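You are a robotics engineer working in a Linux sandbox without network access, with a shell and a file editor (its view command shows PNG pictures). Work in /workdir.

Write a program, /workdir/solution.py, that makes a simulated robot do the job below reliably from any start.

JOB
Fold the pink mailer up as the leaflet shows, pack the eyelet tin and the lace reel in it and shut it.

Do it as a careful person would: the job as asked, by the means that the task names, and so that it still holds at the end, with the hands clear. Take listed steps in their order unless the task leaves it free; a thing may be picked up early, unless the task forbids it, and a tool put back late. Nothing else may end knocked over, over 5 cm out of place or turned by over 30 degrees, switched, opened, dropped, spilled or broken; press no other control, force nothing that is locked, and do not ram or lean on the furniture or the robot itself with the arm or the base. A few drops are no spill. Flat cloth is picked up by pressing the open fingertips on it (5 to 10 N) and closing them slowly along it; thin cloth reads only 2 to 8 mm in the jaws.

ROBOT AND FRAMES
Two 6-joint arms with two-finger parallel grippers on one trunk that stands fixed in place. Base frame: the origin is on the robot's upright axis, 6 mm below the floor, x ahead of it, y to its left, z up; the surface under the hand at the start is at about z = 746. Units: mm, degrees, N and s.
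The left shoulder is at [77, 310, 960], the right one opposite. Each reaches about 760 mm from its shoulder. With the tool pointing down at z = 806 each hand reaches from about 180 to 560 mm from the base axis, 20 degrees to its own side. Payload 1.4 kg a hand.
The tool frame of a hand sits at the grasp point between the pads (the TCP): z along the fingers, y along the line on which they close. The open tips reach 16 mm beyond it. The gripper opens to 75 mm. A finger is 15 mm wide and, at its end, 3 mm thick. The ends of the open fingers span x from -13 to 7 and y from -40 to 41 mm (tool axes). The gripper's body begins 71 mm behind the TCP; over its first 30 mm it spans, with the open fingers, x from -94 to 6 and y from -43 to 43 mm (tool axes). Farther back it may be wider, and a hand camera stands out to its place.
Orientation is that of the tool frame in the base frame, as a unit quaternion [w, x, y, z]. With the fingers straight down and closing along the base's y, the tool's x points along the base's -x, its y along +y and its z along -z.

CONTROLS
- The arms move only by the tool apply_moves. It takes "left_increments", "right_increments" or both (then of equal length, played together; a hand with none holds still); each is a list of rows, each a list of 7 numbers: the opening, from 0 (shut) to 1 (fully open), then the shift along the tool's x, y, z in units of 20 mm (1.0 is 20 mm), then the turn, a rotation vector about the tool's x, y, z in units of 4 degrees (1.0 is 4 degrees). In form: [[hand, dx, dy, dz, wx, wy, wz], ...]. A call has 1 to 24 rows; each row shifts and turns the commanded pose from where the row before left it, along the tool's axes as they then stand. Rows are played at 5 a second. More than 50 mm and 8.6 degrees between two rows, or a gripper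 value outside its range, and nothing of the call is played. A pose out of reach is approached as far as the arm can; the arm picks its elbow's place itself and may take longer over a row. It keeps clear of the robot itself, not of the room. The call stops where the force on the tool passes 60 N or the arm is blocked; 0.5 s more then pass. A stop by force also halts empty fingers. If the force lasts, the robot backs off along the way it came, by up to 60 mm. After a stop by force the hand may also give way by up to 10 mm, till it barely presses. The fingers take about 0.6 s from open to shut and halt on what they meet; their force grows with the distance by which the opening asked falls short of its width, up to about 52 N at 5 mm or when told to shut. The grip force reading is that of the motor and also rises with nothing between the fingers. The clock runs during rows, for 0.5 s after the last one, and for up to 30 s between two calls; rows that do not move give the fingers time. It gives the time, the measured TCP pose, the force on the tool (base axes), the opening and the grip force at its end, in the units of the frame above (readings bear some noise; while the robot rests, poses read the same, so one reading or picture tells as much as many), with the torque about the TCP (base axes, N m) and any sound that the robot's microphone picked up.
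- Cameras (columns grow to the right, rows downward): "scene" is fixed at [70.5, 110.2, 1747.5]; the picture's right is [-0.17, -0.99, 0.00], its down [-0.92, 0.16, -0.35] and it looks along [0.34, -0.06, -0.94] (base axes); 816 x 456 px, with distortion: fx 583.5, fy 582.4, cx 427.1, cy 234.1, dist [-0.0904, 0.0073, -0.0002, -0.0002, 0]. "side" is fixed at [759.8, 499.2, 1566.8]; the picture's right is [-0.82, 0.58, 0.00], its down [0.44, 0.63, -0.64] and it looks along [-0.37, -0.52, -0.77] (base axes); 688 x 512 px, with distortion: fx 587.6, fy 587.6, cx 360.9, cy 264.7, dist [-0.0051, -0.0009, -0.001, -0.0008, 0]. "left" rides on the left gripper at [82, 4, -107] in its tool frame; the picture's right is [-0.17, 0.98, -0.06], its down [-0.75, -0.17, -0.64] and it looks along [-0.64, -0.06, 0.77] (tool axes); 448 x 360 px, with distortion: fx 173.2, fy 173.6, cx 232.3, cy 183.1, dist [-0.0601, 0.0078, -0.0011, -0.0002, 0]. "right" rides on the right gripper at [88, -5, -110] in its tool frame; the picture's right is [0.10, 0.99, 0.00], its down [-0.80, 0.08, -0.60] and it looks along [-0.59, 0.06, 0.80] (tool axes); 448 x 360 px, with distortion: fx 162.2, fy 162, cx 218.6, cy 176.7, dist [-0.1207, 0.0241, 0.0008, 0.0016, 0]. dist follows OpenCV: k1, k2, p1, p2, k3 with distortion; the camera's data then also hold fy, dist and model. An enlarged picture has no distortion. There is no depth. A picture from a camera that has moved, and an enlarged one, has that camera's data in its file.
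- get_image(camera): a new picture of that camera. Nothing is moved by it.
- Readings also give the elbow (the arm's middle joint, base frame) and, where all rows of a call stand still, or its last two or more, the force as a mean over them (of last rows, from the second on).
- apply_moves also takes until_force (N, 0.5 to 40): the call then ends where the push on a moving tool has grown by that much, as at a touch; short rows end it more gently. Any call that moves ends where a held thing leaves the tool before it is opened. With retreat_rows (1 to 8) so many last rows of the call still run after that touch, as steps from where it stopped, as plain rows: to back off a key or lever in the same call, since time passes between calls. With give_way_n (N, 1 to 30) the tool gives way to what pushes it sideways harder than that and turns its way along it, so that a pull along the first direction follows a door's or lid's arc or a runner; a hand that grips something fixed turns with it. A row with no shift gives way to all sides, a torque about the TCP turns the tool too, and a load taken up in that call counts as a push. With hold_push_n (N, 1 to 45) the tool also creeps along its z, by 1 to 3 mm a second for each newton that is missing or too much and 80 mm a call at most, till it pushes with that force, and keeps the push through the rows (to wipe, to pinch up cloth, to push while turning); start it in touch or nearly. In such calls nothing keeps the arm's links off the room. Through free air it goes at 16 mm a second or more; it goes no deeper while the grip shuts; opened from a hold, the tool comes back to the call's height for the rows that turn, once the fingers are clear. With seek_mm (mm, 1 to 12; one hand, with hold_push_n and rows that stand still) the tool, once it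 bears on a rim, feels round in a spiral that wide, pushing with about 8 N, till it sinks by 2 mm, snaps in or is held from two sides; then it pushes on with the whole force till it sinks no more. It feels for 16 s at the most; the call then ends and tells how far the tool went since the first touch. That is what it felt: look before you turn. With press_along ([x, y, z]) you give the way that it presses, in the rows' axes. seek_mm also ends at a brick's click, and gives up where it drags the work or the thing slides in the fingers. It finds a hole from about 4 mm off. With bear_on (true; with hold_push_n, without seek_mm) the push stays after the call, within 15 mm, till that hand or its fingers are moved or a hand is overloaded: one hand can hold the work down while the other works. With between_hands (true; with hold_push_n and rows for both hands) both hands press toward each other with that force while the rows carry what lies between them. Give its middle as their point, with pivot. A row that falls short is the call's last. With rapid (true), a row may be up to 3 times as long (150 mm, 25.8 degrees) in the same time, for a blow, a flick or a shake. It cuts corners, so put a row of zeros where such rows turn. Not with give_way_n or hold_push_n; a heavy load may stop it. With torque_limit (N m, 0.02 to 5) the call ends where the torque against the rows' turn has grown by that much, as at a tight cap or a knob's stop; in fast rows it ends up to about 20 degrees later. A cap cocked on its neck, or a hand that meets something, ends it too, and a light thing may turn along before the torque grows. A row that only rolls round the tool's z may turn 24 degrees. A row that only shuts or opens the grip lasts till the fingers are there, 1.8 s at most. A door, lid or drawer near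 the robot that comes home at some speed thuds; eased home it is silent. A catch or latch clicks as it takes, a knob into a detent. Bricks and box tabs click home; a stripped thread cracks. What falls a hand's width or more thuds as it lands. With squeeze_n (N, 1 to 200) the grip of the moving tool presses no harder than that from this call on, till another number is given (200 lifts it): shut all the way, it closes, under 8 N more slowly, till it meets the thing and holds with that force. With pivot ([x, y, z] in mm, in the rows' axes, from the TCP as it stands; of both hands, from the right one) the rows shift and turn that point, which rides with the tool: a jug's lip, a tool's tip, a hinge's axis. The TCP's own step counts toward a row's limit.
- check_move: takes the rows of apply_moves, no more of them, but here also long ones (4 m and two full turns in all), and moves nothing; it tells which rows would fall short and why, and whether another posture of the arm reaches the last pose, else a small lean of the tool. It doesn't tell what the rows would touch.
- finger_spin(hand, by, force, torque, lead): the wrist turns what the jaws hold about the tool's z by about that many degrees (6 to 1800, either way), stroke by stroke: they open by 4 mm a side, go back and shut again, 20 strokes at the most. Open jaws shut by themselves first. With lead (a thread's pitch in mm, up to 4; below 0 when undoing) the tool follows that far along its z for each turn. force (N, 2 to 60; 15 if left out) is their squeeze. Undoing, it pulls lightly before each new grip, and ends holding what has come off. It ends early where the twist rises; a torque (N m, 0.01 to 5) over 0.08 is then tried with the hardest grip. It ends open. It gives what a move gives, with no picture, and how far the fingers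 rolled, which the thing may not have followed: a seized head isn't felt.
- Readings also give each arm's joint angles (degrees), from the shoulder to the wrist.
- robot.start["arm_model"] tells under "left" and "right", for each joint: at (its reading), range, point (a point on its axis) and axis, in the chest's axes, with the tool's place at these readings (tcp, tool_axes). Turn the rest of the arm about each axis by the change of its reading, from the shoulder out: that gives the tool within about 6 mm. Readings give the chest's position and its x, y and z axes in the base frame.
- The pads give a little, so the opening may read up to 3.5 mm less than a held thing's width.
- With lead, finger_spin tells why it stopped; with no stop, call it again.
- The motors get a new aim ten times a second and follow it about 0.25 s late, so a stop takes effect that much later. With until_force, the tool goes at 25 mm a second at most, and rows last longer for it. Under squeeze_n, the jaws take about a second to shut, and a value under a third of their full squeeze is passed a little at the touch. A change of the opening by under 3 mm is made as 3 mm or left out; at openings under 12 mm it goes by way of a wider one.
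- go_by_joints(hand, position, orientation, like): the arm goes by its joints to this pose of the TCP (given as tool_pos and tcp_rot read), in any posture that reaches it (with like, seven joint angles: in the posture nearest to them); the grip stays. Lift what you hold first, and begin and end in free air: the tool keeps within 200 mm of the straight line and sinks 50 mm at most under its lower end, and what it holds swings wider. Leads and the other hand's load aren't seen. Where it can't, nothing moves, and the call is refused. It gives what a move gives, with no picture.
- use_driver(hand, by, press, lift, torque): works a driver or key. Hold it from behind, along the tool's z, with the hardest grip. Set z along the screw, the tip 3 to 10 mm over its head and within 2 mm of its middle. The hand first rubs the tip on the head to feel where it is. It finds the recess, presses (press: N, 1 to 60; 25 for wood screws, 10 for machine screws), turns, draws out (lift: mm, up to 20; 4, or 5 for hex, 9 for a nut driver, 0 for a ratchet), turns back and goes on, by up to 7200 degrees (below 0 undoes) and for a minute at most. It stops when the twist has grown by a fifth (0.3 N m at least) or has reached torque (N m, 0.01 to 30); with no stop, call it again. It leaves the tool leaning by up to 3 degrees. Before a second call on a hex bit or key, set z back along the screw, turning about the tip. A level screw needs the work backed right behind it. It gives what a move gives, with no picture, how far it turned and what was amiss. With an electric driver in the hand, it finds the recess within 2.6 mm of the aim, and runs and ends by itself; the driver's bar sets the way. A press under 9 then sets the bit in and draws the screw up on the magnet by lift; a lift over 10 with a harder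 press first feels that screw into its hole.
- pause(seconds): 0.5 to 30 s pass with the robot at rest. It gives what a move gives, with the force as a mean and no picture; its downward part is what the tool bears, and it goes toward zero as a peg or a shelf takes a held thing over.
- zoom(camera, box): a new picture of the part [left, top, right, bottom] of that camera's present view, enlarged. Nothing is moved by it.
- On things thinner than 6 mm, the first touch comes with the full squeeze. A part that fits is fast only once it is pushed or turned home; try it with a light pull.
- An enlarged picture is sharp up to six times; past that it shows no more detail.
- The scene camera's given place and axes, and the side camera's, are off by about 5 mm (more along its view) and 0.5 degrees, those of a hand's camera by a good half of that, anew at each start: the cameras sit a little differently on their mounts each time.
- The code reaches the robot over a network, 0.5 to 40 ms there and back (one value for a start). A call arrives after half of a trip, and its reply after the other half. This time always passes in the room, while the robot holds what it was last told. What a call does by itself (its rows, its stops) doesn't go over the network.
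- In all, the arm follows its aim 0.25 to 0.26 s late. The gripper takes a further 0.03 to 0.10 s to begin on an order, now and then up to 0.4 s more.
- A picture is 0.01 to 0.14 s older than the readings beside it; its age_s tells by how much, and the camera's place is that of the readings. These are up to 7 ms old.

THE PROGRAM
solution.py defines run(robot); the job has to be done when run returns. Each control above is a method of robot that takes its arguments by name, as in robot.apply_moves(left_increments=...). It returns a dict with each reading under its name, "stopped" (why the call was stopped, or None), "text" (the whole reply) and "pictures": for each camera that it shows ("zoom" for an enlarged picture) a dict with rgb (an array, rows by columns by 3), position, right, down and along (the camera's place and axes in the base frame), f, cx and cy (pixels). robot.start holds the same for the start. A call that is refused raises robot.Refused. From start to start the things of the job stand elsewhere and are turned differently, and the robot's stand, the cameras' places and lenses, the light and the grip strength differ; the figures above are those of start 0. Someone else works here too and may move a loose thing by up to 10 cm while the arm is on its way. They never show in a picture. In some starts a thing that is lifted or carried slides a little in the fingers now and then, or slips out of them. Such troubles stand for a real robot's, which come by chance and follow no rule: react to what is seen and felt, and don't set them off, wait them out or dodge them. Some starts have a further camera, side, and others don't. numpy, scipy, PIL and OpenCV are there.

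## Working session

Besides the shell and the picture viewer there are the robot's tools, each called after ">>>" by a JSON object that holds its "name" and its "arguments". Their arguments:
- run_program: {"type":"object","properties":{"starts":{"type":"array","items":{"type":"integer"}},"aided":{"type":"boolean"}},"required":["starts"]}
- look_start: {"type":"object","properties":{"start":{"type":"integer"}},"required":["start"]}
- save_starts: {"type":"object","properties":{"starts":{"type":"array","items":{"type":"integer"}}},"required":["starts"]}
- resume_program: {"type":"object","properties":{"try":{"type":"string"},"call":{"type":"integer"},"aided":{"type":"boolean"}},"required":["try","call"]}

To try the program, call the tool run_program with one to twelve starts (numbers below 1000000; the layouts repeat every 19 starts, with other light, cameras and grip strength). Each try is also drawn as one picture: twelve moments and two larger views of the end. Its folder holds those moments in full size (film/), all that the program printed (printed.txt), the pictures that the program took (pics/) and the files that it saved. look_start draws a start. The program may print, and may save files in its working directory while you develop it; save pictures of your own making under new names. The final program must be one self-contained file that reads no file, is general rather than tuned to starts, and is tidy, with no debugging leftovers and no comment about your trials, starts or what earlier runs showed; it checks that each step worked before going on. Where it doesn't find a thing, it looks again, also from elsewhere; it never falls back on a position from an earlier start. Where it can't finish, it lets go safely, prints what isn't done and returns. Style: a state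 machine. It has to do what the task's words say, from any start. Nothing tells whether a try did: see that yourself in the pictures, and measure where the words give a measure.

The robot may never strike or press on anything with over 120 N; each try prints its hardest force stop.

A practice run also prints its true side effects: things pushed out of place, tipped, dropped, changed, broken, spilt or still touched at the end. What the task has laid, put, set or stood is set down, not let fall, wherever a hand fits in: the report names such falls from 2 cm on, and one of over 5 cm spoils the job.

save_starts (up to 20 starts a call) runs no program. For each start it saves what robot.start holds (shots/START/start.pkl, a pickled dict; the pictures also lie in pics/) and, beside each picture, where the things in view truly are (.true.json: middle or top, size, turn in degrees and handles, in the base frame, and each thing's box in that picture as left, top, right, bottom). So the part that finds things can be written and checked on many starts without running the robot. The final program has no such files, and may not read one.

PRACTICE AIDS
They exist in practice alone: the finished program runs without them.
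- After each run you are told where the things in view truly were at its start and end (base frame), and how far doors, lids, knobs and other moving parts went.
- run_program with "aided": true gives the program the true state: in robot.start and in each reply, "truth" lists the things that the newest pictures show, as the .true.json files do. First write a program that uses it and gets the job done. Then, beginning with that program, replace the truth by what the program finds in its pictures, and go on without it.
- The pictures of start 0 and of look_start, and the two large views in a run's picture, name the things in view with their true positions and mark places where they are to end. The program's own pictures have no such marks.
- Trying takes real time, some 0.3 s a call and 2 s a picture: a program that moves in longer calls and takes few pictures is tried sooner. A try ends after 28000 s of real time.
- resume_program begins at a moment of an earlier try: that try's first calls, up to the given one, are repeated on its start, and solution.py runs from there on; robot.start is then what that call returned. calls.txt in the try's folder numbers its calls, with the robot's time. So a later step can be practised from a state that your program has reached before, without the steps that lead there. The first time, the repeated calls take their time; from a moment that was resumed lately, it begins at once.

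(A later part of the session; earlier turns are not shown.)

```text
truly, parts that move: pink mailer left outer wall turns from 90 (shut) to 0 (open) degrees: -0 at the start, -0 to 91.1 on the way, 89.6 at the end; pink mailer left wall top turns from 90 (shut) to 0 (open) degrees: -0 at the start, -0 to 92.6 on the way, 87.4 at the end; pink mailer left back ear turns from 90 (shut) to 0 (open) degrees: 0 at the start, 0 to 172 on the way, 90 at the end; pink mailer left inner wall turns from 90 (shut) to 0 (open) degrees: -0 at the start, -0 to 109.7 on the way, 91.9 at the end; pink mailer left front ear turns from 90 (shut) to 0 (open) degrees: -0 at the start, -9.6 to 172 on the way, 90 at the end; pink mailer right wall top turns from 90 (shut) to 0 (open) degrees: -0 at the start, -0 to 98.6 on the way, 86.9 at the end; pink mailer right outer wall turns from 90 (shut) to 0 (open) degrees: -0 at the start, -0 to 90.7 on the way, 89.5 at the end; pink mailer right inner wall turns from 90 (shut) to 0 (open) degrees: -0 at the start, -0 to 110.5 on the way, 92.4 at the end
left: [] front=89.2 back=91 lid=91.5 flap=88 lfe=90 lbe=90 lw=100 lo=90 lt=87 li=92 rfe=89 rbe=89 rw=98 ro=90 rt=87 ri=92

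start 318: the program ran to its end; ended at 1162 s after 572 calls; force stops 0; side effects: none; picture: runs/158_start318/film.png
truly, at the start (base frame, mm): pink mailer middle [324.0, 67.0, 738.0], turned -96.0 degrees; eyelet tin middle [473.0, -219.0, 746.0], turned -71.0 degrees; pink mailer inside top [328.0, 66.0, 740.0], turned -96.0 degrees; lace reel middle [494.0, 256.0, 745.0], turned 87.0 degrees; book back board middle [307.0, 529.0, 760.0], turned -79.0 degrees; board rest middle [184.0, 506.0, 742.0], turned 24.0 degrees; spacer strip middle [156.0, 511.0, 749.0], turned 3.0 degrees; spacer strip middle [173.0, 475.0, 749.0], turned 4.0 degrees; thumb nut middle [389.0, 450.0, 743.0], turned 114.0 degrees; spacer strip middle [146.0, 598.0, 749.0], turned 11.0 degrees; spacer strip middle [137.0, 574.0, 749.0], turned 6.0 degrees; book page middle [284.0, 727.0, 750.0], turned -81.0 degrees; book cover middle [196.0, 713.0, 751.0], turned -81.0 degrees; thumb nut middle [391.0, 406.0, 743.0], turned 110.0 degrees; board rest middle [196.0, 713.0, 742.0], turned -81.0 degrees; spacer strip middle [184.0, 404.0, 747.0], turned 11.0 degrees
truly, at the end (base frame, mm): pink mailer middle [392.0, -38.0, 738.0], turned -90.0 degrees; eyelet tin middle [395.0, -67.0, 749.0], turned -165.0 degrees; pink mailer inside top [396.0, -38.0, 740.0], turned -90.0 degrees; lace reel middle [394.0, -9.0, 748.0], turned 85.0 degrees; pink mailer right wall top middle [393.0, -113.0, 800.0], turned to 86.7 degrees (shut 90.0, open 0.0); pink mailer left wall top middle [392.0, 37.0, 799.0], turned to 93.7 degrees (shut 90.0, open 0.0); book page middle [323.0, 316.0, 750.0], turned -89.0 degrees; pink mailer left outer wall middle [392.0, 40.0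, 769.0], turned to 89.6 degrees (shut 90.0, open 0.0); pink mailer right outer wall middle [393.0, -117.0, 769.0], turned to 89.6 degrees (shut 90.0, open 0.0); pink mailer left back ear middle [419.0, 37.0, 767.0], turned to 89.4 degrees (shut 90.0, open 0.0); pink mailer right back ear middle [420.0, -113.0, 767.0], turned to 89.8 degrees (shut 90.0, open 0.0); yellow baby t-shirt middle [420.0, -442.0, 758.0], its own corners (two of the hem, then the upper outer ends) [[376.0, -532.0, 738.0], [422.0, -508.0, 759.0], [527.0, -502.0, 740.0], [366.0, -359.0, 738.0]], the middle of its top edge [511.0, -454.0, 745.0], 26% lying open; pink mailer right inner wall middle [393.0, -110.0, 770.0], turned to 92.6 degrees (shut 90.0, open 0.0); pink mailer left inner wall middle [392.0, 33.0, 769.0], turned to 85.6 degrees (shut 90.0, open 0.0); pink mailer right lid wing middle [394.0, -103.0, 775.0], turned to 96.8 degrees (shut 90.0, open 0.0); pink mailer left lid wing middle [393.0, 25.0, 775.0], turned to 99.8 degrees (shut 90.0, open 0.0)
truly, parts that move: pink mailer left inner wall turns from 90 (shut) to 0 (open) degrees: -0 at the start, -0 to 110.6 on the way, 85.6 at the end; pink mailer left wall top turns from 90 (shut) to 0 (open) degrees: -0 at the start, -0 to 93.8 on the way, 93.7 at the end; pink mailer left outer wall turns from 90 (shut) to 0 (open) degrees: -0 at the start, -0.9 to 90.8 on the way, 89.6 at the end; pink mailer left back ear turns from 90 (shut) to 0 (open) degrees: 0 at the start, 0 to 172 on the way, 89.4 at the end; pink mailer left front ear turns from 90 (shut) to 0 (open) degrees: -0 at the start, -16.5 to 172 on the way, 89.4 at the end; pink mailer left lid wing turns from 90 (shut) to 0 (open) degrees: 0 at the start, 0 to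 169.8 on the way, 99.8 at the end; pink mailer back wall turns from 90 (shut) to 0 (open) degrees: -0 at the start, -0 to 91.2 on the way, 91.2 at the end; pink mailer lid turns from 90 (shut) to 0 (open) degrees: -0 at the start, -5.2 to 91.5 on the way, 91.5 at the end
left: [] front=89.2 back=91 lid=91.5 flap=88 lfe=89 lbe=89 lw=100 lo=90 lt=94 li=86 rfe=90 rbe=90 rw=97 ro=90 rt=87 ri=93

start 319: the program ran to its end; ended at 1112 s after 541 calls; force stops 0; side effects: none; picture: runs/158_start319/film.png
truly, at the start (base frame, mm): pink mailer middle [438.0, 26.0, 746.0], turned -141.0 degrees; eyelet tin middle [664.0, 92.0, 753.0], turned -6.0 degrees; pink mailer inside top [440.0, 23.0, 748.0], turned -141.0 degrees; lace reel middle [388.0, -167.0, 753.0], turned 140.0 degrees; pink mailer right inner wall middle [301.0, -85.0, 746.0], turned to -0.0 degrees (shut 90.0, open 0.0); pink mailer right wall top middle [327.0, -64.0, 746.0], turned to -0.0 degrees (shut 90.0, open 0.0); pink mailer front wall middle [388.0, 88.0, 746.0], turned to 0.0 degrees (shut 90.0, open 0.0); pink mailer right outer wall middle [353.0, -43.0, 746.0], turned to -0.0 degrees (shut 90.0, open 0.0); pink mailer right front ear middle [314.0, 26.0, 746.0], turned to -0.0 degrees (shut 90.0, open 0.0); pink mailer right back ear middle [412.0, -95.0, 746.0], turned to 0.0 degrees (shut 90.0, open 0.0); pink mailer left front ear middle [463.0, 148.0, 746.0], turned to -0.0 degrees (shut 90.0, open 0.0); book page middle [408.0, 289.0, 758.0], turned -114.0 degrees; pink mailer right lid wing middle [468.0, -152.0, 746.0], turned to 0.0 degrees (shut 90.0, open 0.0); board rest middle [450.0, 271.0, 749.0], turned -114.0 degrees; book page middle [491.0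, 252.0, 758.0], turned -114.0 degrees; pink mailer back wall middle [488.0, -36.0, 746.0], turned to -0.0 degrees (shut 90.0, open 0.0)
truly, at the end (base frame, mm): pink mailer middle [381.0, -22.0, 746.0], turned -94.0 degrees; eyelet tin middle [382.0, 5.0, 756.0], turned -10.0 degrees; pink mailer inside top [385.0, -22.0, 748.0], turned -94.0 degrees; lace reel middle [381.0, -54.0, 756.0], turned 106.0 degrees; book page middle [408.0, 289.0, 758.0], turned -114.0 degrees; board rest middle [450.0, 271.0, 749.0], turned -114.0 degrees; book page middle [491.0, 252.0, 758.0], turned -114.0 degrees; pink mailer left wall top middle [387.0, 53.0, 807.0], turned to 94.8 degrees (shut 90.0, open 0.0); pink mailer right wall top middle [376.0, -97.0, 807.0], turned to 86.4 degrees (shut 90.0, open 0.0); pink mailer left outer wall middle [387.0, 56.0, 777.0], turned to 89.6 degrees (shut 90.0, open 0.0); pink mailer left lid wing middle [384.0, 43.0, 793.0], turned to 94.4 degrees (shut 90.0, open 0.0); pink mailer left back ear middle [414.0, 51.0, 775.0], turned to 89.4 degrees (shut 90.0, open 0.0); pink mailer left inner wall middle [386.0, 49.0, 777.0], turned to 84.5 degrees (shut 90.0, open 0.0); pink mailer right back ear middle [403.0, -99.0, 775.0], turned to 89.4 degrees (shut 90.0, open 0.0); pink mailer left front ear middle [359.0, 55.0, 775.0], turned to 89.4 degrees (shut 90.0, open 0.0); pink mailer right outer wall middle [375.0, -100.0, 777.0], turned to 89.5 degrees (shut 90.0, open 0.0)
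truly, parts that move: pink mailer right inner wall turns from 90 (shut) to 0 (open) degrees: -0 at the start, -0 to 109.8 on the way, 92.9 at the end; pink mailer right wall top turns from 90 (shut) to 0 (open) degrees: -0 at the start, -0 to 98.4 on the way, 86.4 at the end; pink mailer front wall turns from 90 (shut) to 0 (open) degrees: 0 at the start, 0 to 143 on the way, 89.4 at the end; pink mailer right outer wall turns from 90 (shut) to 0 (open) degrees: -0 at the start, -0 to 90.6 on the way, 89.5 at the end; pink mailer right front ear turns from 90 (shut) to 0 (open) degrees: -0 at the start, -18.2 to 172 on the way, 89.4 at the end; pink mailer right back ear turns from 90 (shut) to 0 (open) degrees: 0 at the start, 0 to 172 on the way, 89.4 at the end; pink mailer left front ear turns from 90 (shut) to 0 (open) degrees: -0 at the start, -18.2 to 172 on the way, 89.4 at the end; pink mailer right lid wing turns from 90 (shut) to 0 (open) degrees: 0 at the start, -0.2 to 168.9 on the way, 102.3 at the end
left: ['make the lid stay down'] front=89.4 back=90 lid=80.3 flap=98 lfe=89 lbe=89 lw=94 lo=90 lt=95 li=84 rfe=89 rbe=89 rw=102 ro=90 rt=86 ri=93

start 320: the program ran to its end; ended at 1117 s after 542 calls; force stops 0; side effects: none; picture: runs/158_start320/film.png
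truly, at the start (base frame, mm): pink mailer middle [435.0, -28.0, 736.0], turned -73.0 degrees; eyelet tin middle [622.0, 224.0, 742.0], turned -160.0 degrees; pink mailer inside top [439.0, -27.0, 737.0], turned -73.0 degrees; lace reel middle [619.0, -188.0, 744.0], turned 49.0 degrees; spacer strip middle [298.0, 478.0, 746.0], turned 11.0 degrees; spacer strip middle [303.0, 453.0, 746.0], turned 18.0 degrees; spacer strip middle [294.0, 517.0, 746.0], turned 0.0 degrees; board rest middle [281.0, 533.0, 739.0], turned 11.0 degrees; book page middle [301.0, 338.0, 748.0], turned -135.0 degrees; spacer strip middle [272.0, 580.0, 746.0], turned 11.0 degrees; spacer strip middle [264.0, 627.0, 746.0], turned 11.0 degrees; board rest middle [334.0, 304.0, 739.0], turned -135.0 degrees; thumb nut middle [444.0, 424.0, 740.0], turned 156.0 degrees; book back board middle [424.0, 560.0, 758.0], turned -79.0 degrees; book page middle [367.0, 270.0, 748.0], turned -135.0 degrees; yellow baby t-shirt middle [528.0, -412.0, 755.0], its own corners (two of the hem, then the upper outer ends) [[483.0, -501.0, 736.0], [529.0, -478.0, 756.0], [634.0, -473.0, 737.0], [474.0, -328.0, 735.0]], the middle of its top edge [618.0, -425.0, 742.0], 26% lying open
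truly, at the end (base frame, mm): pink mailer middle [392.0, -31.0, 736.0], turned -89.0 degrees; eyelet tin middle [394.0, -3.0, 745.0], turned 179.0 degrees; pink mailer inside top [396.0, -31.0, 737.0], turned -89.0 degrees; lace reel middle [396.0, -61.0, 747.0], turned 49.0 degrees; book page middle [367.0, 270.0, 748.0], turned -135.0 degrees; board rest middle [334.0, 304.0, 739.0], turned -135.0 degrees; pink mailer left wall top middle [391.0, 44.0, 796.0], turned to 94.1 degrees (shut 90.0, open 0.0); pink mailer right wall top middle [393.0, -106.0, 797.0], turned to 87.1 degrees (shut 90.0, open 0.0); pink mailer left outer wall middle [391.0, 47.0, 766.0], turned to 89.6 degrees (shut 90.0, open 0.0); pink mailer left back ear middle [418.0, 44.0, 764.0], turned to 90.0 degrees (shut 90.0, open 0.0); pink mailer right outer wall middle [393.0, -110.0, 766.0], turned to 89.5 degrees (shut 90.0, open 0.0); pink mailer right back ear middle [420.0, -106.0, 764.0], turned to 89.5 degrees (shut 90.0, open 0.0); pink mailer left inner wall middle [391.0, 40.0, 766.0], turned to 85.3 degrees (shut 90.0, open 0.0); pink mailer right inner wall middle [393.0, -102.0, 767.0], turned to 92.3 degrees (shut 90.0, open 0.0); pink mailer left lid wing middle [393.0, 34.0, 772.0], turned to 96.2 degrees (shut 90.0, open 0.0); pink mailer left front ear middle [363.0, 43.0, 765.0], turned to 90.0 degrees (shut 90.0, open 0.0)
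truly, parts that move: pink mailer left inner wall turns from 90 (shut) to 0 (open) degrees: -0 at the start, -0 to 110.1 on the way, 85.3 at the end; pink mailer left wall top turns from 90 (shut) to 0 (open) degrees: -0 at the start, -0.1 to 94.9 on the way, 94.1 at the end; pink mailer left outer wall turns from 90 (shut) to 0 (open) degrees: -0 at the start, -0 to 91.1 on the way, 89.6 at the end; pink mailer left back ear turns from 90 (shut) to 0 (open) degrees: 0 at the start, 0 to 172 on the way, 90 at the end; pink mailer left front ear turns from 90 (shut) to 0 (open) degrees: -0 at the start, -12.7 to 172 on the way, 90 at the end; pink mailer left lid wing turns from 90 (shut) to 0 (open) degrees: 0 at the start, -1.5 to 168.5 on the way, 96.2 at the end; pink mailer back wall turns from 90 (shut) to 0 (open) degrees: -0 at the start, -0 to 91.3 on the way, 91.3 at the end; pink mailer front wall turns from 90 (shut) to 0 (open) degrees: 0 at the start, 0 to 141 on the way, 89.2 at the end
left: [] front=89.2 back=91 lid=91.5 flap=88 lfe=90 lbe=90 lw=96 lo=90 lt=94 li=85 rfe=89 rbe=90 rw=99 ro=90 rt=87 ri=92

start 321: the program ran to its end; ended at 1054 s after 508 calls; force stops 0; side effects: none; picture: runs/158_start321/film.png
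truly, at the start (base frame, mm): pink mailer middle [390.0, 85.0, 742.0], turned -95.0 degrees; eyelet tin middle [589.0, 230.0, 749.0], turned 172.0 degrees; pink mailer inside top [394.0, 85.0, 743.0], turned -95.0 degrees; lace reel middle [491.0, -199.0, 750.0], turned -46.0 degrees; yellow baby t-shirt middle [426.0, -413.0, 762.0], its own corners (two of the hem, then the upper outer ends) [[361.0, -489.0, 742.0], [412.0, -477.0, 762.0], [515.0, -497.0, 743.0], [393.0, -319.0, 741.0]], the middle of its top edge [511.0, -447.0, 749.0], 26% lying open; spacer strip middle [404.0, 564.0, 753.0], turned -3.0 degrees; spacer strip middle [402.0, 521.0, 753.0], turned -3.0 degrees; spacer strip middle [406.0, 606.0, 753.0], turned -3.0 degrees; board rest middle [409.0, 585.0, 746.0], turned 15.0 degrees; spacer strip middle [408.0, 648.0, 753.0], turned -3.0 degrees; spacer strip middle [400.0, 478.0, 747.0], turned -1.0 degrees; book page middle [374.0, 368.0, 754.0], turned -81.0 degrees; board rest middle [420.0, 376.0, 746.0], turned -81.0 degrees; book page middle [467.0, 384.0, 754.0], turned -81.0 degrees; book page middle [474.0, 753.0, 753.0], turned -90.0 degrees; book back board middle [549.0, 557.0, 762.0], turned -93.0 degrees
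truly, at the end (base frame, mm): pink mailer middle [381.0, -7.0, 742.0], turned -90.0 degrees; eyelet tin middle [384.0, 21.0, 752.0], turned 178.0 degrees; pink mailer inside top [385.0, -7.0, 743.0], turned -90.0 degrees; lace reel middle [387.0, -38.0, 753.0], turned -73.0 degrees; pink mailer left wall top middle [382.0, 68.0, 803.0], turned to 94.8 degrees (shut 90.0, open 0.0); pink mailer right wall top middle [381.0, -83.0, 803.0], turned to 87.1 degrees (shut 90.0, open 0.0); book page middle [374.0, 368.0, 754.0], turned -81.0 degrees; pink mailer left outer wall middle [382.0, 71.0, 773.0], turned to 89.6 degrees (shut 90.0, open 0.0); pink mailer left back ear middle [409.0, 67.0, 770.0], turned to 89.6 degrees (shut 90.0, open 0.0); board rest middle [420.0, 376.0, 746.0], turned -81.0 degrees; yellow baby t-shirt middle [426.0, -413.0, 762.0], its own corners (two of the hem, then the upper outer ends) [[361.0, -489.0, 742.0], [412.0, -477.0, 762.0], [515.0, -497.0, 743.0], [393.0, -319.0, 741.0]], the middle of its top edge [511.0, -447.0, 749.0], 26% lying open; pink mailer left inner wall middle [382.0, 64.0, 773.0], turned to 84.5 degrees (shut 90.0, open 0.0); pink mailer right outer wall middle [381.0, -86.0, 773.0], turned to 89.5 degrees (shut 90.0, open 0.0); pink mailer right back ear middle [408.0, -83.0, 770.0], turned to 89.4 degrees (shut 90.0, open 0.0); pink mailer left lid wing middle [383.0, 57.0, 779.0], turned to 97.9 degrees (shut 90.0, open 0.0); book page middle [467.0, 384.0, 754.0], turned -81.0 degrees
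truly, parts that move: pink mailer left inner wall turns from 90 (shut) to 0 (open) degrees: -0 at the start, -0 to 109.9 on the way, 84.5 at the end; pink mailer left front ear turns from 90 (shut) to 0 (open) degrees: -0 at the start, -10.8 to 172 on the way, 89.7 at the end; pink mailer left wall top turns from 90 (shut) to 0 (open) degrees: -0 at the start, -0 to 94.9 on the way, 94.8 at the end; pink mailer left outer wall turns from 90 (shut) to 0 (open) degrees: -0 at the start, -0 to 91.2 on the way, 89.6 at the end; pink mailer left back ear turns from 90 (shut) to 0 (open) degrees: 0 at the start, 0 to 172 on the way, 89.6 at the end; pink mailer left lid wing turns from 90 (shut) to 0 (open) degrees: 0 at the start, -0.1 to 172 on the way, 97.9 at the end; pink mailer back wall turns from 90 (shut) to 0 (open) degrees: -0 at the start, -0 to 91.3 on the way, 91.2 at the end; pink mailer lid turns from 90 (shut) to 0 (open) degrees: -0 at the start, -4.5 to 91.5 on the way, 91.5 at the end
left: [] front=89.2 back=91 lid=91.5 flap=88 lfe=90 lbe=90 lw=98 lo=90 lt=95 li=84 rfe=89 rbe=89 rw=99 ro=90 rt=87 ri=92
```

```bash
cd /workdir; grep -h -A1 "straighten\|stand the front" runs/158_*/log.txt | grep see | tr '\n' ' ' | sed 's/see [0-9]* ([^)]*)//g'; echo; grep -c straighten runs/158_*/log.txt | tr '\n' ' '; echo; grep TROUBLE runs/158_*/log.txt | cut -c1-200; sed -n '/pack the eyelet/,$p' runs/158_start319/log.txt | cut -c1-200; cat tools/flap.py
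```

```text
   front=79.8    front=83.8    front=82.7    front=82.9 flap=-14 TRUE rw=0    front=84.2    front=81.8    front=82.6    front=84.4 rfe=-4    front=82.1    front=83.0 TRUE rw=0    front=84.6    front=83.1    front=81.9 
runs/158_start302/log.txt:1 runs/158_start311/log.txt:0 runs/158_start312/log.txt:0 runs/158_start313/log.txt:0 runs/158_start314/log.txt:0 runs/158_start315/log.txt:0 runs/158_start316/log.txt:0 runs/158_start317/log.txt:0 runs/158_start318/log.txt:0 runs/158_start319/log.txt:0 runs/158_start320/log.txt:0 runs/158_start321/log.txt:0 
runs/158_start318/log.txt:TROUBLE 24.0 73.9 [('pack', 'pick_up(job, name, grasp)'), ('pick_up', "raise Trouble(f'the {name} is not where it lay')")]
runs/158_start318/log.txt:TROUBLE 73.5 73.9 [('pack', 'pick_up(job, name, grasp)'), ('pick_up', "raise Trouble(f'the {name} is not where it lay')")]
runs/158_start318/log.txt:TROUBLE 73.5 73.9 [('pack', 'pick_up(job, name, grasp)'), ('pick_up', "raise Trouble(f'the {name} is not where it lay')")]
runs/158_start318/log.txt:TROUBLE 73.5 74.4 [('pack', 'pick_up(job, name, grasp)'), ('pick_up', "raise Trouble(f'the {name} is not where it lay')")]
runs/158_start320/log.txt:TROUBLE 0.0 73.7 [('set_aside', 'pick_up(job, name, grasp)'), ('pick_up', "raise Trouble(f'the {name} is not where it lay')")]
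MARK 395 pack the eyelet tin t=790
  choose pack_grasp left h-1 l35 w42 a0 m=10 0s
  thing 398  tin 0.74 [654. 190.] -4
  see 409 (393,-35,6) 
MARK 409 pack the lace reel t=818
  choose pack_grasp right h-1 l35 w46 a0 m=10 0s
  thing 412 reel 0.94 [ 498. -287.] -1
  see 423 (394,-35,6)  TRUE rbe=89
MARK 423 fold the left wing t=845
  see 443 (392,-33,5) lw=96 TRUE rbe=89
MARK 443 fold the right wing t=891
  see 464 (388,-36,6) rw=103 TRUE rbe=89
MARK 464 crease the tuck flap t=938
  see 479 (388,-35,6) flap=52 TRUE rbe=89
  choose best_spot (380,-30,-5) m=10 0s
MARK 479 shift the mailer t=978
  choose shift_mailer ('left', None) m=10 0s
  see 488 (379,-29,-4)  TRUE rbe=89
MARK 488 shut the lid t=998
  TEXT 505 ['stopped in row 3 (right hand): the held thing left the tool; the commanded pose is now the measured one']
  see 517 (382,-27,-4) lid=80.4 flap=95 TRUE lfe=89 rbe=89
MARK 517 press the lid home t=1053
  see 525 (382,-26,-4) lid=79.5 TRUE lfe=89 rbe=89
MARK 525 make the lid stay down t=1073
  see 533 (383,-26,-4) lid=79.1 TRUE lfe=89 rbe=89
MARK 533 make the lid stay down t=1092
  see 541 (383,-26,-4) lid=79.5 TRUE lfe=89 rbe=89
Not done: make the lid stay down
MARK 541 end t=1112
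import sys,re,glob
for d in sum((sorted(glob.glob('/workdir/runs/'+a)) for a in sys.argv[1:]),[]):
    t=open(d+'/log.txt').read(); i=t.rfind(' shut the lid t='); out=[]
    for l in t[i:].split('\n'):
        if '==' in l:
            a=dict(re.findall(r'(\w+)=(-?\d+)',l.split('==')[1]))
            if 'flap' in a or 'lid' in a: out.append('%s/%s'%(a.get('lid','?'),a.get('flap','?')))
    e=dict(re.findall(r'(\w+)=(-?\d+)',open(d+'/printed.txt').read().split('left:')[-1]))
    if out: print(d.split('/')[-1].replace('_start',':'),'end',e.get('lid'),'w',e.get('lw'),e.get('rw'),'|',' '.join(out))
```

View /workdir/runs/158_start319/film.png

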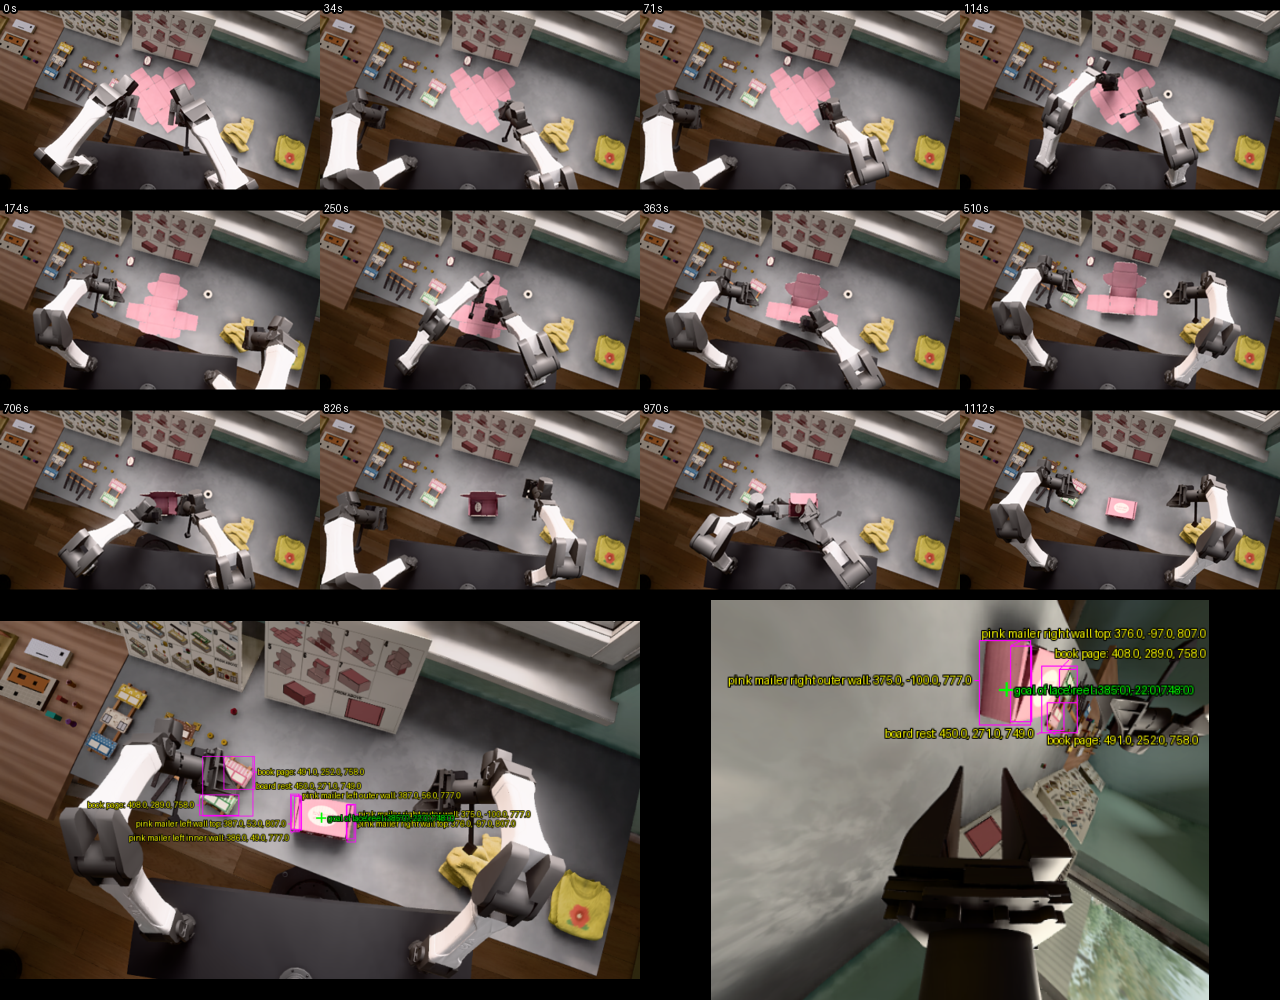

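```bash
cd /workdir && sed -n '/^Grasp/,$p' src/i_room.py; cat tools/wingtip.py tools/intray.py
```

```text
Grasp = namedtuple('Grasp', 'hand heading lean width askew lengthwise')


def shoulder_bearing(hand, place):
    return np.degrees(np.arctan2(place[1] - 300 * SIGN[hand], place[0] - 60))


def grasps(job, name, leans):
    """The ways to take a thing that are within reach. The jaws may be a little askew to the tin."""
    thing = job.things[name]
    for hand, lean, off in itertools.product(HANDS, leans, range(-180, 180, 10)):
        heading, askew, width = (thing.yaw + off + 180) % 360 - 180, 0, 49
        lengthwise = 'tin' in name and abs(cos(off)) < 0.7
        if 'tin' in name:
            askew, width = abs((off + 45) % 90 - 45), 60 if lengthwise else 42
        grasp, arm = Grasp(hand, heading, lean, width * thing.scale, askew, lengthwise), job.body.arms[hand]
        rotation = turn(heading * EZ) @ across(arm, lean)
        if askew <= (0 if lengthwise else 20) and abs(heading - shoulder_bearing(hand, thing.place)) < 100:
            if arm.joints_at(frame(rotation, thing.place + 10 * EZ - rotation @ GRASP))[1] > -8:
                yield grasp


def awkwardness(grasp, place):
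    return (abs(grasp.heading - shoulder_bearing(grasp.hand, place)) / 40 + grasp.askew / 5 + abs(grasp.lean - 30) / 10
            + 4 * grasp.lengthwise - SIGN[grasp.hand] * place[1] / 100)


def over(arm, place, heading, lean, height, **how):
    """Queues bringing the jaws to a thing's place on the table, or so much higher."""
    arm.work = np.eye(4)
    low = 1.5 + (CORNER - GRASP) @ vec(abs(sin(lean)), 0, cos(lean))
    arm.to(place + (low + height) * EZ, turn(heading * EZ) @ across(arm, lean), GRASP, **how)


def carry_low(job, name, grasp, place, heading):
    """Queues carrying a thing close over the table."""
    arm, start = job.body.arms[grasp.hand], job.things[name].place
    way = np.linspace(start, place, 30)
    gaps = [np.linalg.norm(way - thing.place, axis=1) - 35 for other, thing in job.loose_things().items() if other != name]
    height = np.interp(np.min([job.table.gaps(way), *gaps]), (-30, -10, 35, 36), (48, 30, 30, 14))
    for share in np.linspace(0, 1, 5):
        over(arm, start + share * (place - start), grasp.heading + share * (heading - grasp.heading), grasp.lean, height, pace=20)


def fetch_margin(job, name, grasp, place, heading, floor):
    def act(dry):
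        arm = dry.arms[grasp.hand]
        for height in (60, 0):
            over(arm, job.things[name].place, grasp.heading, grasp.lean, height, grip=74, pace=40, swing=12)
        carry_low(dry, name, grasp, place, heading)

    fingers = job.things[name].place + np.outer((-42, 42), turn(grasp.heading * EZ) @ EY)
    return Rehearsal(job, act, avoid=raised_card(job)).arm_margin(job.table.gaps(fingers).min() + 8, floor)


def pick_up(job, name, grasp):
    """Looks at the thing once more from over it, and takes it. If it is gone, the hand goes back the way it came.

    Glare can hide a thing from the hand's camera: where the scene camera finds it again at the same place, that counts."""
    body, arm, thing = job.body, job.body.arms[grasp.hand], job.things[name]
    park(body, job.other(arm))
    over(arm, thing.place, grasp.heading, grasp.lean, 60, grip=74, pace=40)
    arm.to()
    body.play(squeeze_n=200)
    near = find_thing(job.hand_view(arm), job.table, name, thing.place, 90)
    sharp, found_again = near.match > GOOD_MATCH, np.linalg.norm(thing.place - job.missed_at) < 8
    if near.match > FAINT_MATCH and np.linalg.norm(near.place - thing.place) < 15 or found_again and not sharp:
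        thing = job.things[name] = near if sharp else thing
        over(arm, thing.place, grasp.heading, grasp.lean, 24)
        body.play()
        over(arm, thing.place + arm.lag() / 2, grasp.heading, grasp.lean, 0, pace=8)
        arm.to(grip=0, rows=7)
        body.play(squeeze_n=18)
        if arm.holds(grasp.width - 9, grasp.width + 7 + job.failures):
            job.held = name, grasp
            return
        arm.to(grip=74, rows=4)
    job.things[name], job.missed_at = None, thing.place
    job.moved_aside.discard(name)
    over(arm, thing.place, grasp.heading, grasp.lean, 60)
    job.stand_back(arm)
    body.play()
    raise Trouble(f'the {name} is not where it lay')


def carry_out(job, name, grasp):
    """Plays the queued moves of a hand that holds a thing."""
    job.body.play(loaded=True)
    if not job.body.arms[grasp.hand].holds(grasp.width - 10, grasp.width + 8 + job.failures):
        raise Trouble(f'the {name} has slipped')


def put_down(job, name, grasp, place, heading):
    """Sets the held thing down on the table below it."""
    arm = job.body.arms[grasp.hand]
    over(arm, place, heading, grasp.lean, 0, pace=7)
    carry_out(job, name, grasp)
    job.held = None
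    arm.to(grip=74, rows=4)
    arm.by(60 * EZ)


def put_back(job):
    """Brings a thing that is still in the fingers back to where it lay."""
    (name, grasp), job.held = job.held, None
    arm, place = job.body.arms[grasp.hand], job.things[name].place
    carry_out(job, name, grasp)
    arm.by((job.table.height + 100 - apply(arm.goal, GRASP)[2]) * EZ)
    over(arm, place, grasp.heading, grasp.lean, 90)
    put_down(job, name, grasp, place, grasp.heading)
    job.body.play()


def side_places(job, name, hand, zone):
    """A few places for a thing on one side of the mailer, and the worth of each."""
    start, s = job.things[name].place, SIGN[hand]
    places = vec(*itertools.product(range(280, 651, 10), HOME[1] + s * np.arange(190, 461, 10), [start[2]]))
    zone = np.vstack([zone, job.card(), *(DOT_POINTS + (*HOME + (x, 0), start[2]) for x in (-30, 30))])
    room = np.min([job.table.gaps(places) - 45, job.table.inset(places) - 45, cdist(places, zone).min(1) - 50,
                   *(np.linalg.norm(places - thing.place, axis=1) - 100
                     for other, thing in job.loose_things().items() if other != name)], 0)
    far = np.linalg.norm(places[:, :2] - HOME - (110, 260 * s), axis=1) + 0.3 * np.linalg.norm(places - start, axis=1)
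    worth = np.minimum(room, AMPLE) - far / 25
    for _ in range(4):
        place = places[worth.argmax()]
        yield place, worth.max() + min(job.table.gaps(np.linspace(start, place, 30)).min() + 30, 0)
        worth[np.linalg.norm(places - place, axis=1) < 50] = -1e3


def make_way(job, place):
    """Slides the mailer away from a place that it bars. Tells whether that was of any use."""
    def clearance(motion):
        return (cdist(apply(motion, card)[:, :2], lane[:, :2]).min() - 60) / 4

    def margin(floor, motion):
        value = clearance(motion)
        return value if value <= floor else min(value, max(hold.margin(floor, motion) for hold in holds))

    card, shoulder = job.card(), vec(60, np.copysign(300, place[1] - job.mailer[1, 3]), place[2])
    lane = place + np.outer((0, 50), unit(shoulder - place))
    holds = [Rehearsal(job, lambda dry: slide_mailer(dry, dry.mailer, *handle)) for handle in handles(job)]
    if not holds or clearance(np.eye(4)) > AMPLE - 4:
        return False
    spot, value = best_spot(job, margin)
    if of_use := value > clearance(np.eye(4)) + 4:
        shift_mailer(job, spot)
    return of_use


def set_aside(job, name, zone):
    """Puts a thing where it is clear of these points and easy to take."""
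    start, places = job.place_of(name), {hand: list(side_places(job, name, hand, zone)) for hand in HANDS}
    ways = [(grasp, place, shoulder_bearing(grasp.hand, place) - 45 * SIGN[grasp.hand] * grasp.lengthwise, worth)
            for grasp in grasps(job, name, (-25, -12, 0, 10, 20, 30, 38, 45)) for place, worth in places[grasp.hand]]
    if not ways:
        raise Trouble(f'the {name} is out of reach')
    (grasp, place, heading, _), margin = choose(ways, lambda way: awkwardness(way[0], start) - way[3] + AMPLE,
                                                lambda way, floor: fetch_margin(job, name, *way[:3], floor))
    if margin < -3 and make_way(job, start):
        job.look()
        return set_aside(job, name, zone)
    pick_up(job, name, grasp)
    carry_low(job, name, grasp, place, heading)
    put_down(job, name, grasp, place, heading)
    job.things[name] = job.things[name]._replace(place=place, yaw=heading + 90 * grasp.lengthwise)
    job.moved_aside.add(name)


def pack_grasp(job, name, tray):
    """The best grasp from which a thing can go straight into a tray at this pose, and its margin."""
    place = job.place_of(name)
    return choose([grasp for grasp in grasps(job, name, [PACK_LEAN]) if not grasp.lengthwise],
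                  lambda grasp: awkwardness(grasp, place),
                  lambda grasp, floor: fetch_margin(job, name, grasp, *beside(tray, grasp.hand), floor))


def beside(tray, hand):
    return apply(tray, (-5, 185 * SIGN[hand], -CARD / 2)), turn_of(tray[:3, :3])[2]


def put_in_tray(job, name, grasp, y):
    """Lowers the held thing into the tray. The hand leans toward the middle to stay clear of the wall."""
    arm = job.body.arms[grasp.hand]
    arm.work = job.mailer
    arm.to((-5, 140 * arm.sign, 92), across(arm, PACK_LEAN), GRASP)
    arm.to((0, y, 90), across(arm, PACK_LEAN, -8 * np.sign(y) * arm.sign))
    arm.to((4, y, 45), pace=15)
    carry_out(job, name, grasp)
    arm.to(vec(4, y, 19) + arm.lag() / 2, pace=7)
    carry_out(job, name, grasp)
    job.held = None
    arm.to(grip=arm.width + 7, rows=4)
    arm.by(25 * EZ, pace=8)
    arm.to((-5, y, 95))
    arm.to((-5, 200 * arm.sign, 105), across(arm, PACK_LEAN))


def reach_into_tray(job):
    for arm in (job.left, job.right):
        put_in_tray(job, None, Grasp(arm.hand, 0, PACK_LEAN, 45, 0, False), 30 * arm.sign)
        over(arm, *beside(job.mailer, arm.hand), PACK_LEAN, 30)
        job.stand_back(arm)
        job.body.play()


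def pack(job, name):
    """Puts a thing in the free half of the tray, or first where it can be taken for that."""
    grasp, margin = pack_grasp(job, name, job.mailer)
    if grasp is None or margin < -3 and name not in job.moved_aside:
        set_aside(job, name, job.card())
        return
    arm = job.body.arms[grasp.hand]
    pick_up(job, name, grasp)
    carry_low(job, name, grasp, *beside(job.mailer, grasp.hand))
    carry_out(job, name, grasp)
    y = 27 * (-np.sign(sum(job.packed.values())) or arm.sign)
    put_in_tray(job, name, grasp, y)
    job.packed[name] = y
exec(open('/workdir/tools/env.py').read())
import re,os
TRUE={'pink mailer '+k.replace('wing','lid wing').replace('outer','outer wall').replace('inner','inner wall').replace('top','wall top').replace('flap','tuck flap')+(' wall' if k in('front','back') else ''):k for k in PANELS}
for d in sys.argv[1:]:
    if not os.path.exists(d+'/log.txt'): continue
    marks=re.findall(r'MARK (\d+) (.*) t=',open(d+'/log.txt').read()); out=[]
    ks=[i for i,(n,name) in enumerate(marks[:-1]) if name=='shut the lid']
    if not ks: continue
    for n,name in (marks[ks[-1]],marks[-1]):
        T=pickle.load(open(f'{d}/mark_{int(n):03d}.pkl','rb'))['R']['T']
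        if 'pink mailer' not in T: break
        m=T['pink mailer']; a=np.radians(m['yaw']+90); A={k:t['now'] for n_,t in T.items() if (k:=TRUE.get(n_)) and 'now' in t}
        s='lid %.0f'%A.get('lid',0)
        for k in ('eyelet tin','lace reel'):
            v=np.array(T[k]['centre'])-m['centre']; x,y=v[0]*np.cos(a)+v[1]*np.sin(a),-v[0]*np.sin(a)+v[1]*np.cos(a); sz=sorted(T[k]['size'][:2]); sk=(T[k]['yaw']-m['yaw'])%180-90
            edge=abs(y)+(sz[0]/2*cos(sk)+sz[1]/2*abs(sin(sk)) if 'tin' in k else sz[0]/2); w=A.get(('left' if y>0 else 'right')+' wing',0)
            s+=' %s e%.0f w%.0f gap %.0f h%.0f|'%(k.split()[1][0],edge,w,65.5+52.5*cos(w)-edge,T[k]['size'][2]) if name=='shut the lid' else ' w%.0f'%w
        out.append(s)
    if out: print(d[5:],*out)
exec(open('/workdir/tools/env.py').read())
import re,os
def unpack(d): return View(dict(d,rgb=cv2.imdecode(d['rgb'],1)),d['pose'])
for d in sys.argv[1:]:
    out=[]
    marks=re.findall(r'MARK (\d+) (.*) t=',open(d+'/log.txt').read())
    for (n0,name),(n,nxt) in zip(marks,marks[1:]):
        if not (name.startswith('pack the lace') or name.startswith('crease')) or not os.path.exists(f'{d}/look_{int(n):03d}.pkl'): continue
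        M=pickle.load(open(f'{d}/mark_{int(n):03d}.pkl','rb')); L=pickle.load(open(f'{d}/look_{int(n):03d}.pkl','rb'))
        if len(M['job']['packed'])<2: continue
        T=M['R']['T']; m=T['pink mailer']; a=np.radians(m['yaw']+90); pose=M['job']['mailer']
        Tb=Table.__new__(Table); Tb.height=M['table'][0]; Tb.clutter=cv2.imdecode(M['table'][1],0)
        view=unpack(L['views'][0]); s=name.split()[0][:2]+':'
        for k in ('eyelet tin','lace reel'):
            v=np.array(T[k]['centre'])-m['centre']; x,y=v[0]*np.cos(a)+v[1]*np.sin(a),-v[0]*np.sin(a)+v[1]*np.cos(a)
            t=find_thing(view,Tb,k,apply(pose,(0,M['job']['packed'][k],0)),70); p=apply(inverse(pose),t.place)
            s+=' %s(%.0f,%.0f) %.2f e(%.0f,%.0f)'%(k.split()[1][0],x,y,t.match,p[0]-x,p[1]-y)
            if 'reel' in k: s+=' r%.1f/%.1f'%(25.8*t.scale,T[k]['size'][0]/2)
        out.append(s)
    print(d[5:],*out)
```

```bash
cd /workdir && cat src/c_utable.py
```

```text
# ---------------------------------------------------------------- the table and the things on it

TABLE_PLAN = Plan((140, -560), (800, 560), 2)
CLUTTER_HEIGHT = 20
THING_HEIGHT = 17.5
Thing = namedtuple('Thing', 'match place yaw scale')


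def slopes(image):
    """The slope of an image on a plan, along x and along y."""
    return np.stack([cv2.Sobel(image, -1, 0, 1), cv2.Sobel(image, -1, 1, 0)], -1) / 8


def distance_from(mask):
    """For each cell of the table's plan how far it is from a mask; below 0 within it."""
    outside, inside = (cv2.distanceTransform(part.astype('u1'), cv2.DIST_L2, 5) for part in (mask == 0, mask > 0))
    return np.clip(outside - inside, -300, 300) * TABLE_PLAN.step


class Table:
    """Where the table top is bare, where other things stand on it, and where it ends."""

    def __init__(self, view, blank):
        self.height = blank[2, 3] - CARD / 2
        pixels = TABLE_PLAN.pixels(view, self.height)
        self.seen = view.holds(pixels)
        shades = np.log(sample(view.rgb, pixels) + 20)
        edges = np.linalg.norm(slopes(shades), axis=-1).max(-1) > 0.042
        edges = cv2.morphologyEx(edges.astype('u1'), cv2.MORPH_OPEN, np.ones((2, 2)))
        card = cv2.dilate(TABLE_PLAN.mask([apply(blank, outline) for *_, outline in PANELS.values()]), disc(4))
        smooth = cv2.morphologyEx((self.seen & (edges + card == 0)).astype('u1'), cv2.MORPH_OPEN, disc(4))
        parts = cv2.connectedComponents(smooth)[1]
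        beside = (cv2.dilate(card, disc(10)) & smooth) > 0
        tint = shades - np.median(shades[beside], 0)
        bare = np.isin(parts, parts[beside & (np.ptp(tint, axis=-1) < 0.05) & (abs(tint[..., 1]) < 0.3)])
        under_base = np.round(TABLE_PLAN.cells(apply(blank, PANELS['base'][3]))).astype('i4')
        hull = cv2.convexHull(np.vstack([cv2.findNonZero(bare.astype('u1')).reshape(-1, 2), under_base]))
        top = cv2.fillConvexPoly(np.zeros_like(card), hull, 1)
        self.from_edge = distance_from(top == 0)
        near_side = np.maximum.accumulate(top, 0) == 0
        clutter = self.seen & ~bare & ~near_side & (card == 0)
        self.clutter = cv2.morphologyEx(clutter.astype('u1'), cv2.MORPH_OPEN, disc(3))
        self.from_clutter = distance_from(self.clutter)

    def free(self, place):
        """Notes that what stands at a place is a thing of the job, not clutter."""
        self.clutter[np.linalg.norm(TABLE_PLAN.xy - place[:2], axis=-1) < 48] = 0
        self.clutter = cv2.morphologyEx(self.clutter, cv2.MORPH_OPEN, disc(3))
        self.from_clutter = distance_from(self.clutter)

    def look_up(self, distances, points):
        return sample(distances, np.clip(TABLE_PLAN.cells(points), 0, vec(*distances.shape[::-1]) - 1))

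    def gaps(self, points):
        """How far points are from the clutter, which is taken to be the higher the wider it is."""
        beside = self.look_up(self.from_clutter, points)
        return beside + np.maximum(points[:, 2] - self.height - CLUTTER_HEIGHT, 0)

    def inset(self, points):
        return self.look_up(self.from_edge, points)


def oval(half_length, half_width):
    angles = np.radians(np.arange(0, 360, 9))
    round_one = np.column_stack([np.cos(angles), np.sin(angles), 0 * angles])
    return round_one * (half_length, half_width, 0), unit(round_one * (half_width, half_length, 0))


# Outlines on a thing's top: points, outward normals, and whether it gets brighter (1), darker (-1) or either outward.
MARKINGS = {
    'lace reel': [(*oval(11.3, 11.3), 1), (*oval(25.8, 25.8), -1)],
    'eyelet tin': [(*oval(27.5, 18), -1), (*rim_of(vec((30, 21, 0), (-30, 21, 0), (-30, -21, 0), (30, -21, 0))), 0)],
}


def edge_ways(normals):
    """An edge's direction with its sense, and without it."""
    x, y = normals[..., 0], normals[..., 1]
    return np.stack([x, y, x * x - y * y, 2 * x * y], -1)


def marking(name, yaw, scale):
    """Points on a thing's outlines, and weights on the edge ways that are expected there."""
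    rotation = turn(yaw * EZ).T
    weights = [edge_ways(normals @ rotation) * (sense, sense, 1 - abs(sense), 1 - abs(sense)) / (2 * len(normals))
               for _, normals, sense in MARKINGS[name]]
    return scale * np.vstack([points for points, *_ in MARKINGS[name]]) @ rotation, np.vstack(weights)


def find_thing(view, table, name, middle=vec(470, 0), reach=560):
    """The best match for a thing within reach of a place. One that stands free counts for more."""
    plan = Plan(np.maximum(middle[:2] - reach, (120, -600)), np.minimum(middle[:2] + reach, (820, 600)), 2)
    top = table.height + THING_HEIGHT
    slope = slopes(np.log(sample(view.rgb[..., 1], plan.pixels(view, top)) + 20))
    steep = np.linalg.norm(slope, axis=-1, keepdims=True)
    ways = (edge_ways(unit(slope)) * steep / (steep + 0.02)).astype('f4')
    ring = cv2.circle(np.zeros((65, 65), 'f4'), (32, 32), 28, 1, 6)
    crowded = cv2.filter2D(sample(table.clutter, TABLE_PLAN.cells(plan.xy)).astype('f4'), -1, 0.3 * ring / ring.sum())
    found = []
    for yaw in range(0, 180, 12) if 'tin' in name else [0]:
        points, weights = marking(name, yaw, 1)
        template = np.zeros((41, 41, 4), 'f4')
        np.add.at(template, tuple(np.round(points[:, :2] / 2).astype(int).T + 20), weights)
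        _, match, _, (column, row) = cv2.minMaxLoc(cv2.matchTemplate(ways, template, cv2.TM_CCORR) - crowded[20:-20, 20:-20])
        found.append((match, *plan.xy[row + 20, column + 20], yaw, 1))

    def score(x):
        points, weights = marking(name, x[2], np.clip(x[3], 0.88, 1.12))
        return (sample(ways, plan.cells(points[:, :2] + x[:2])) * weights).sum() - sample(crowded, plan.cells([x]))[0]

    x = climb(score, vec(*max(found)[1:]), vec(1, 1, 3, 0.04), 10)
    return Thing(score(x), vec(*x[:2], table.height), x[2], np.clip(x[3], 0.88, 1.12))
```

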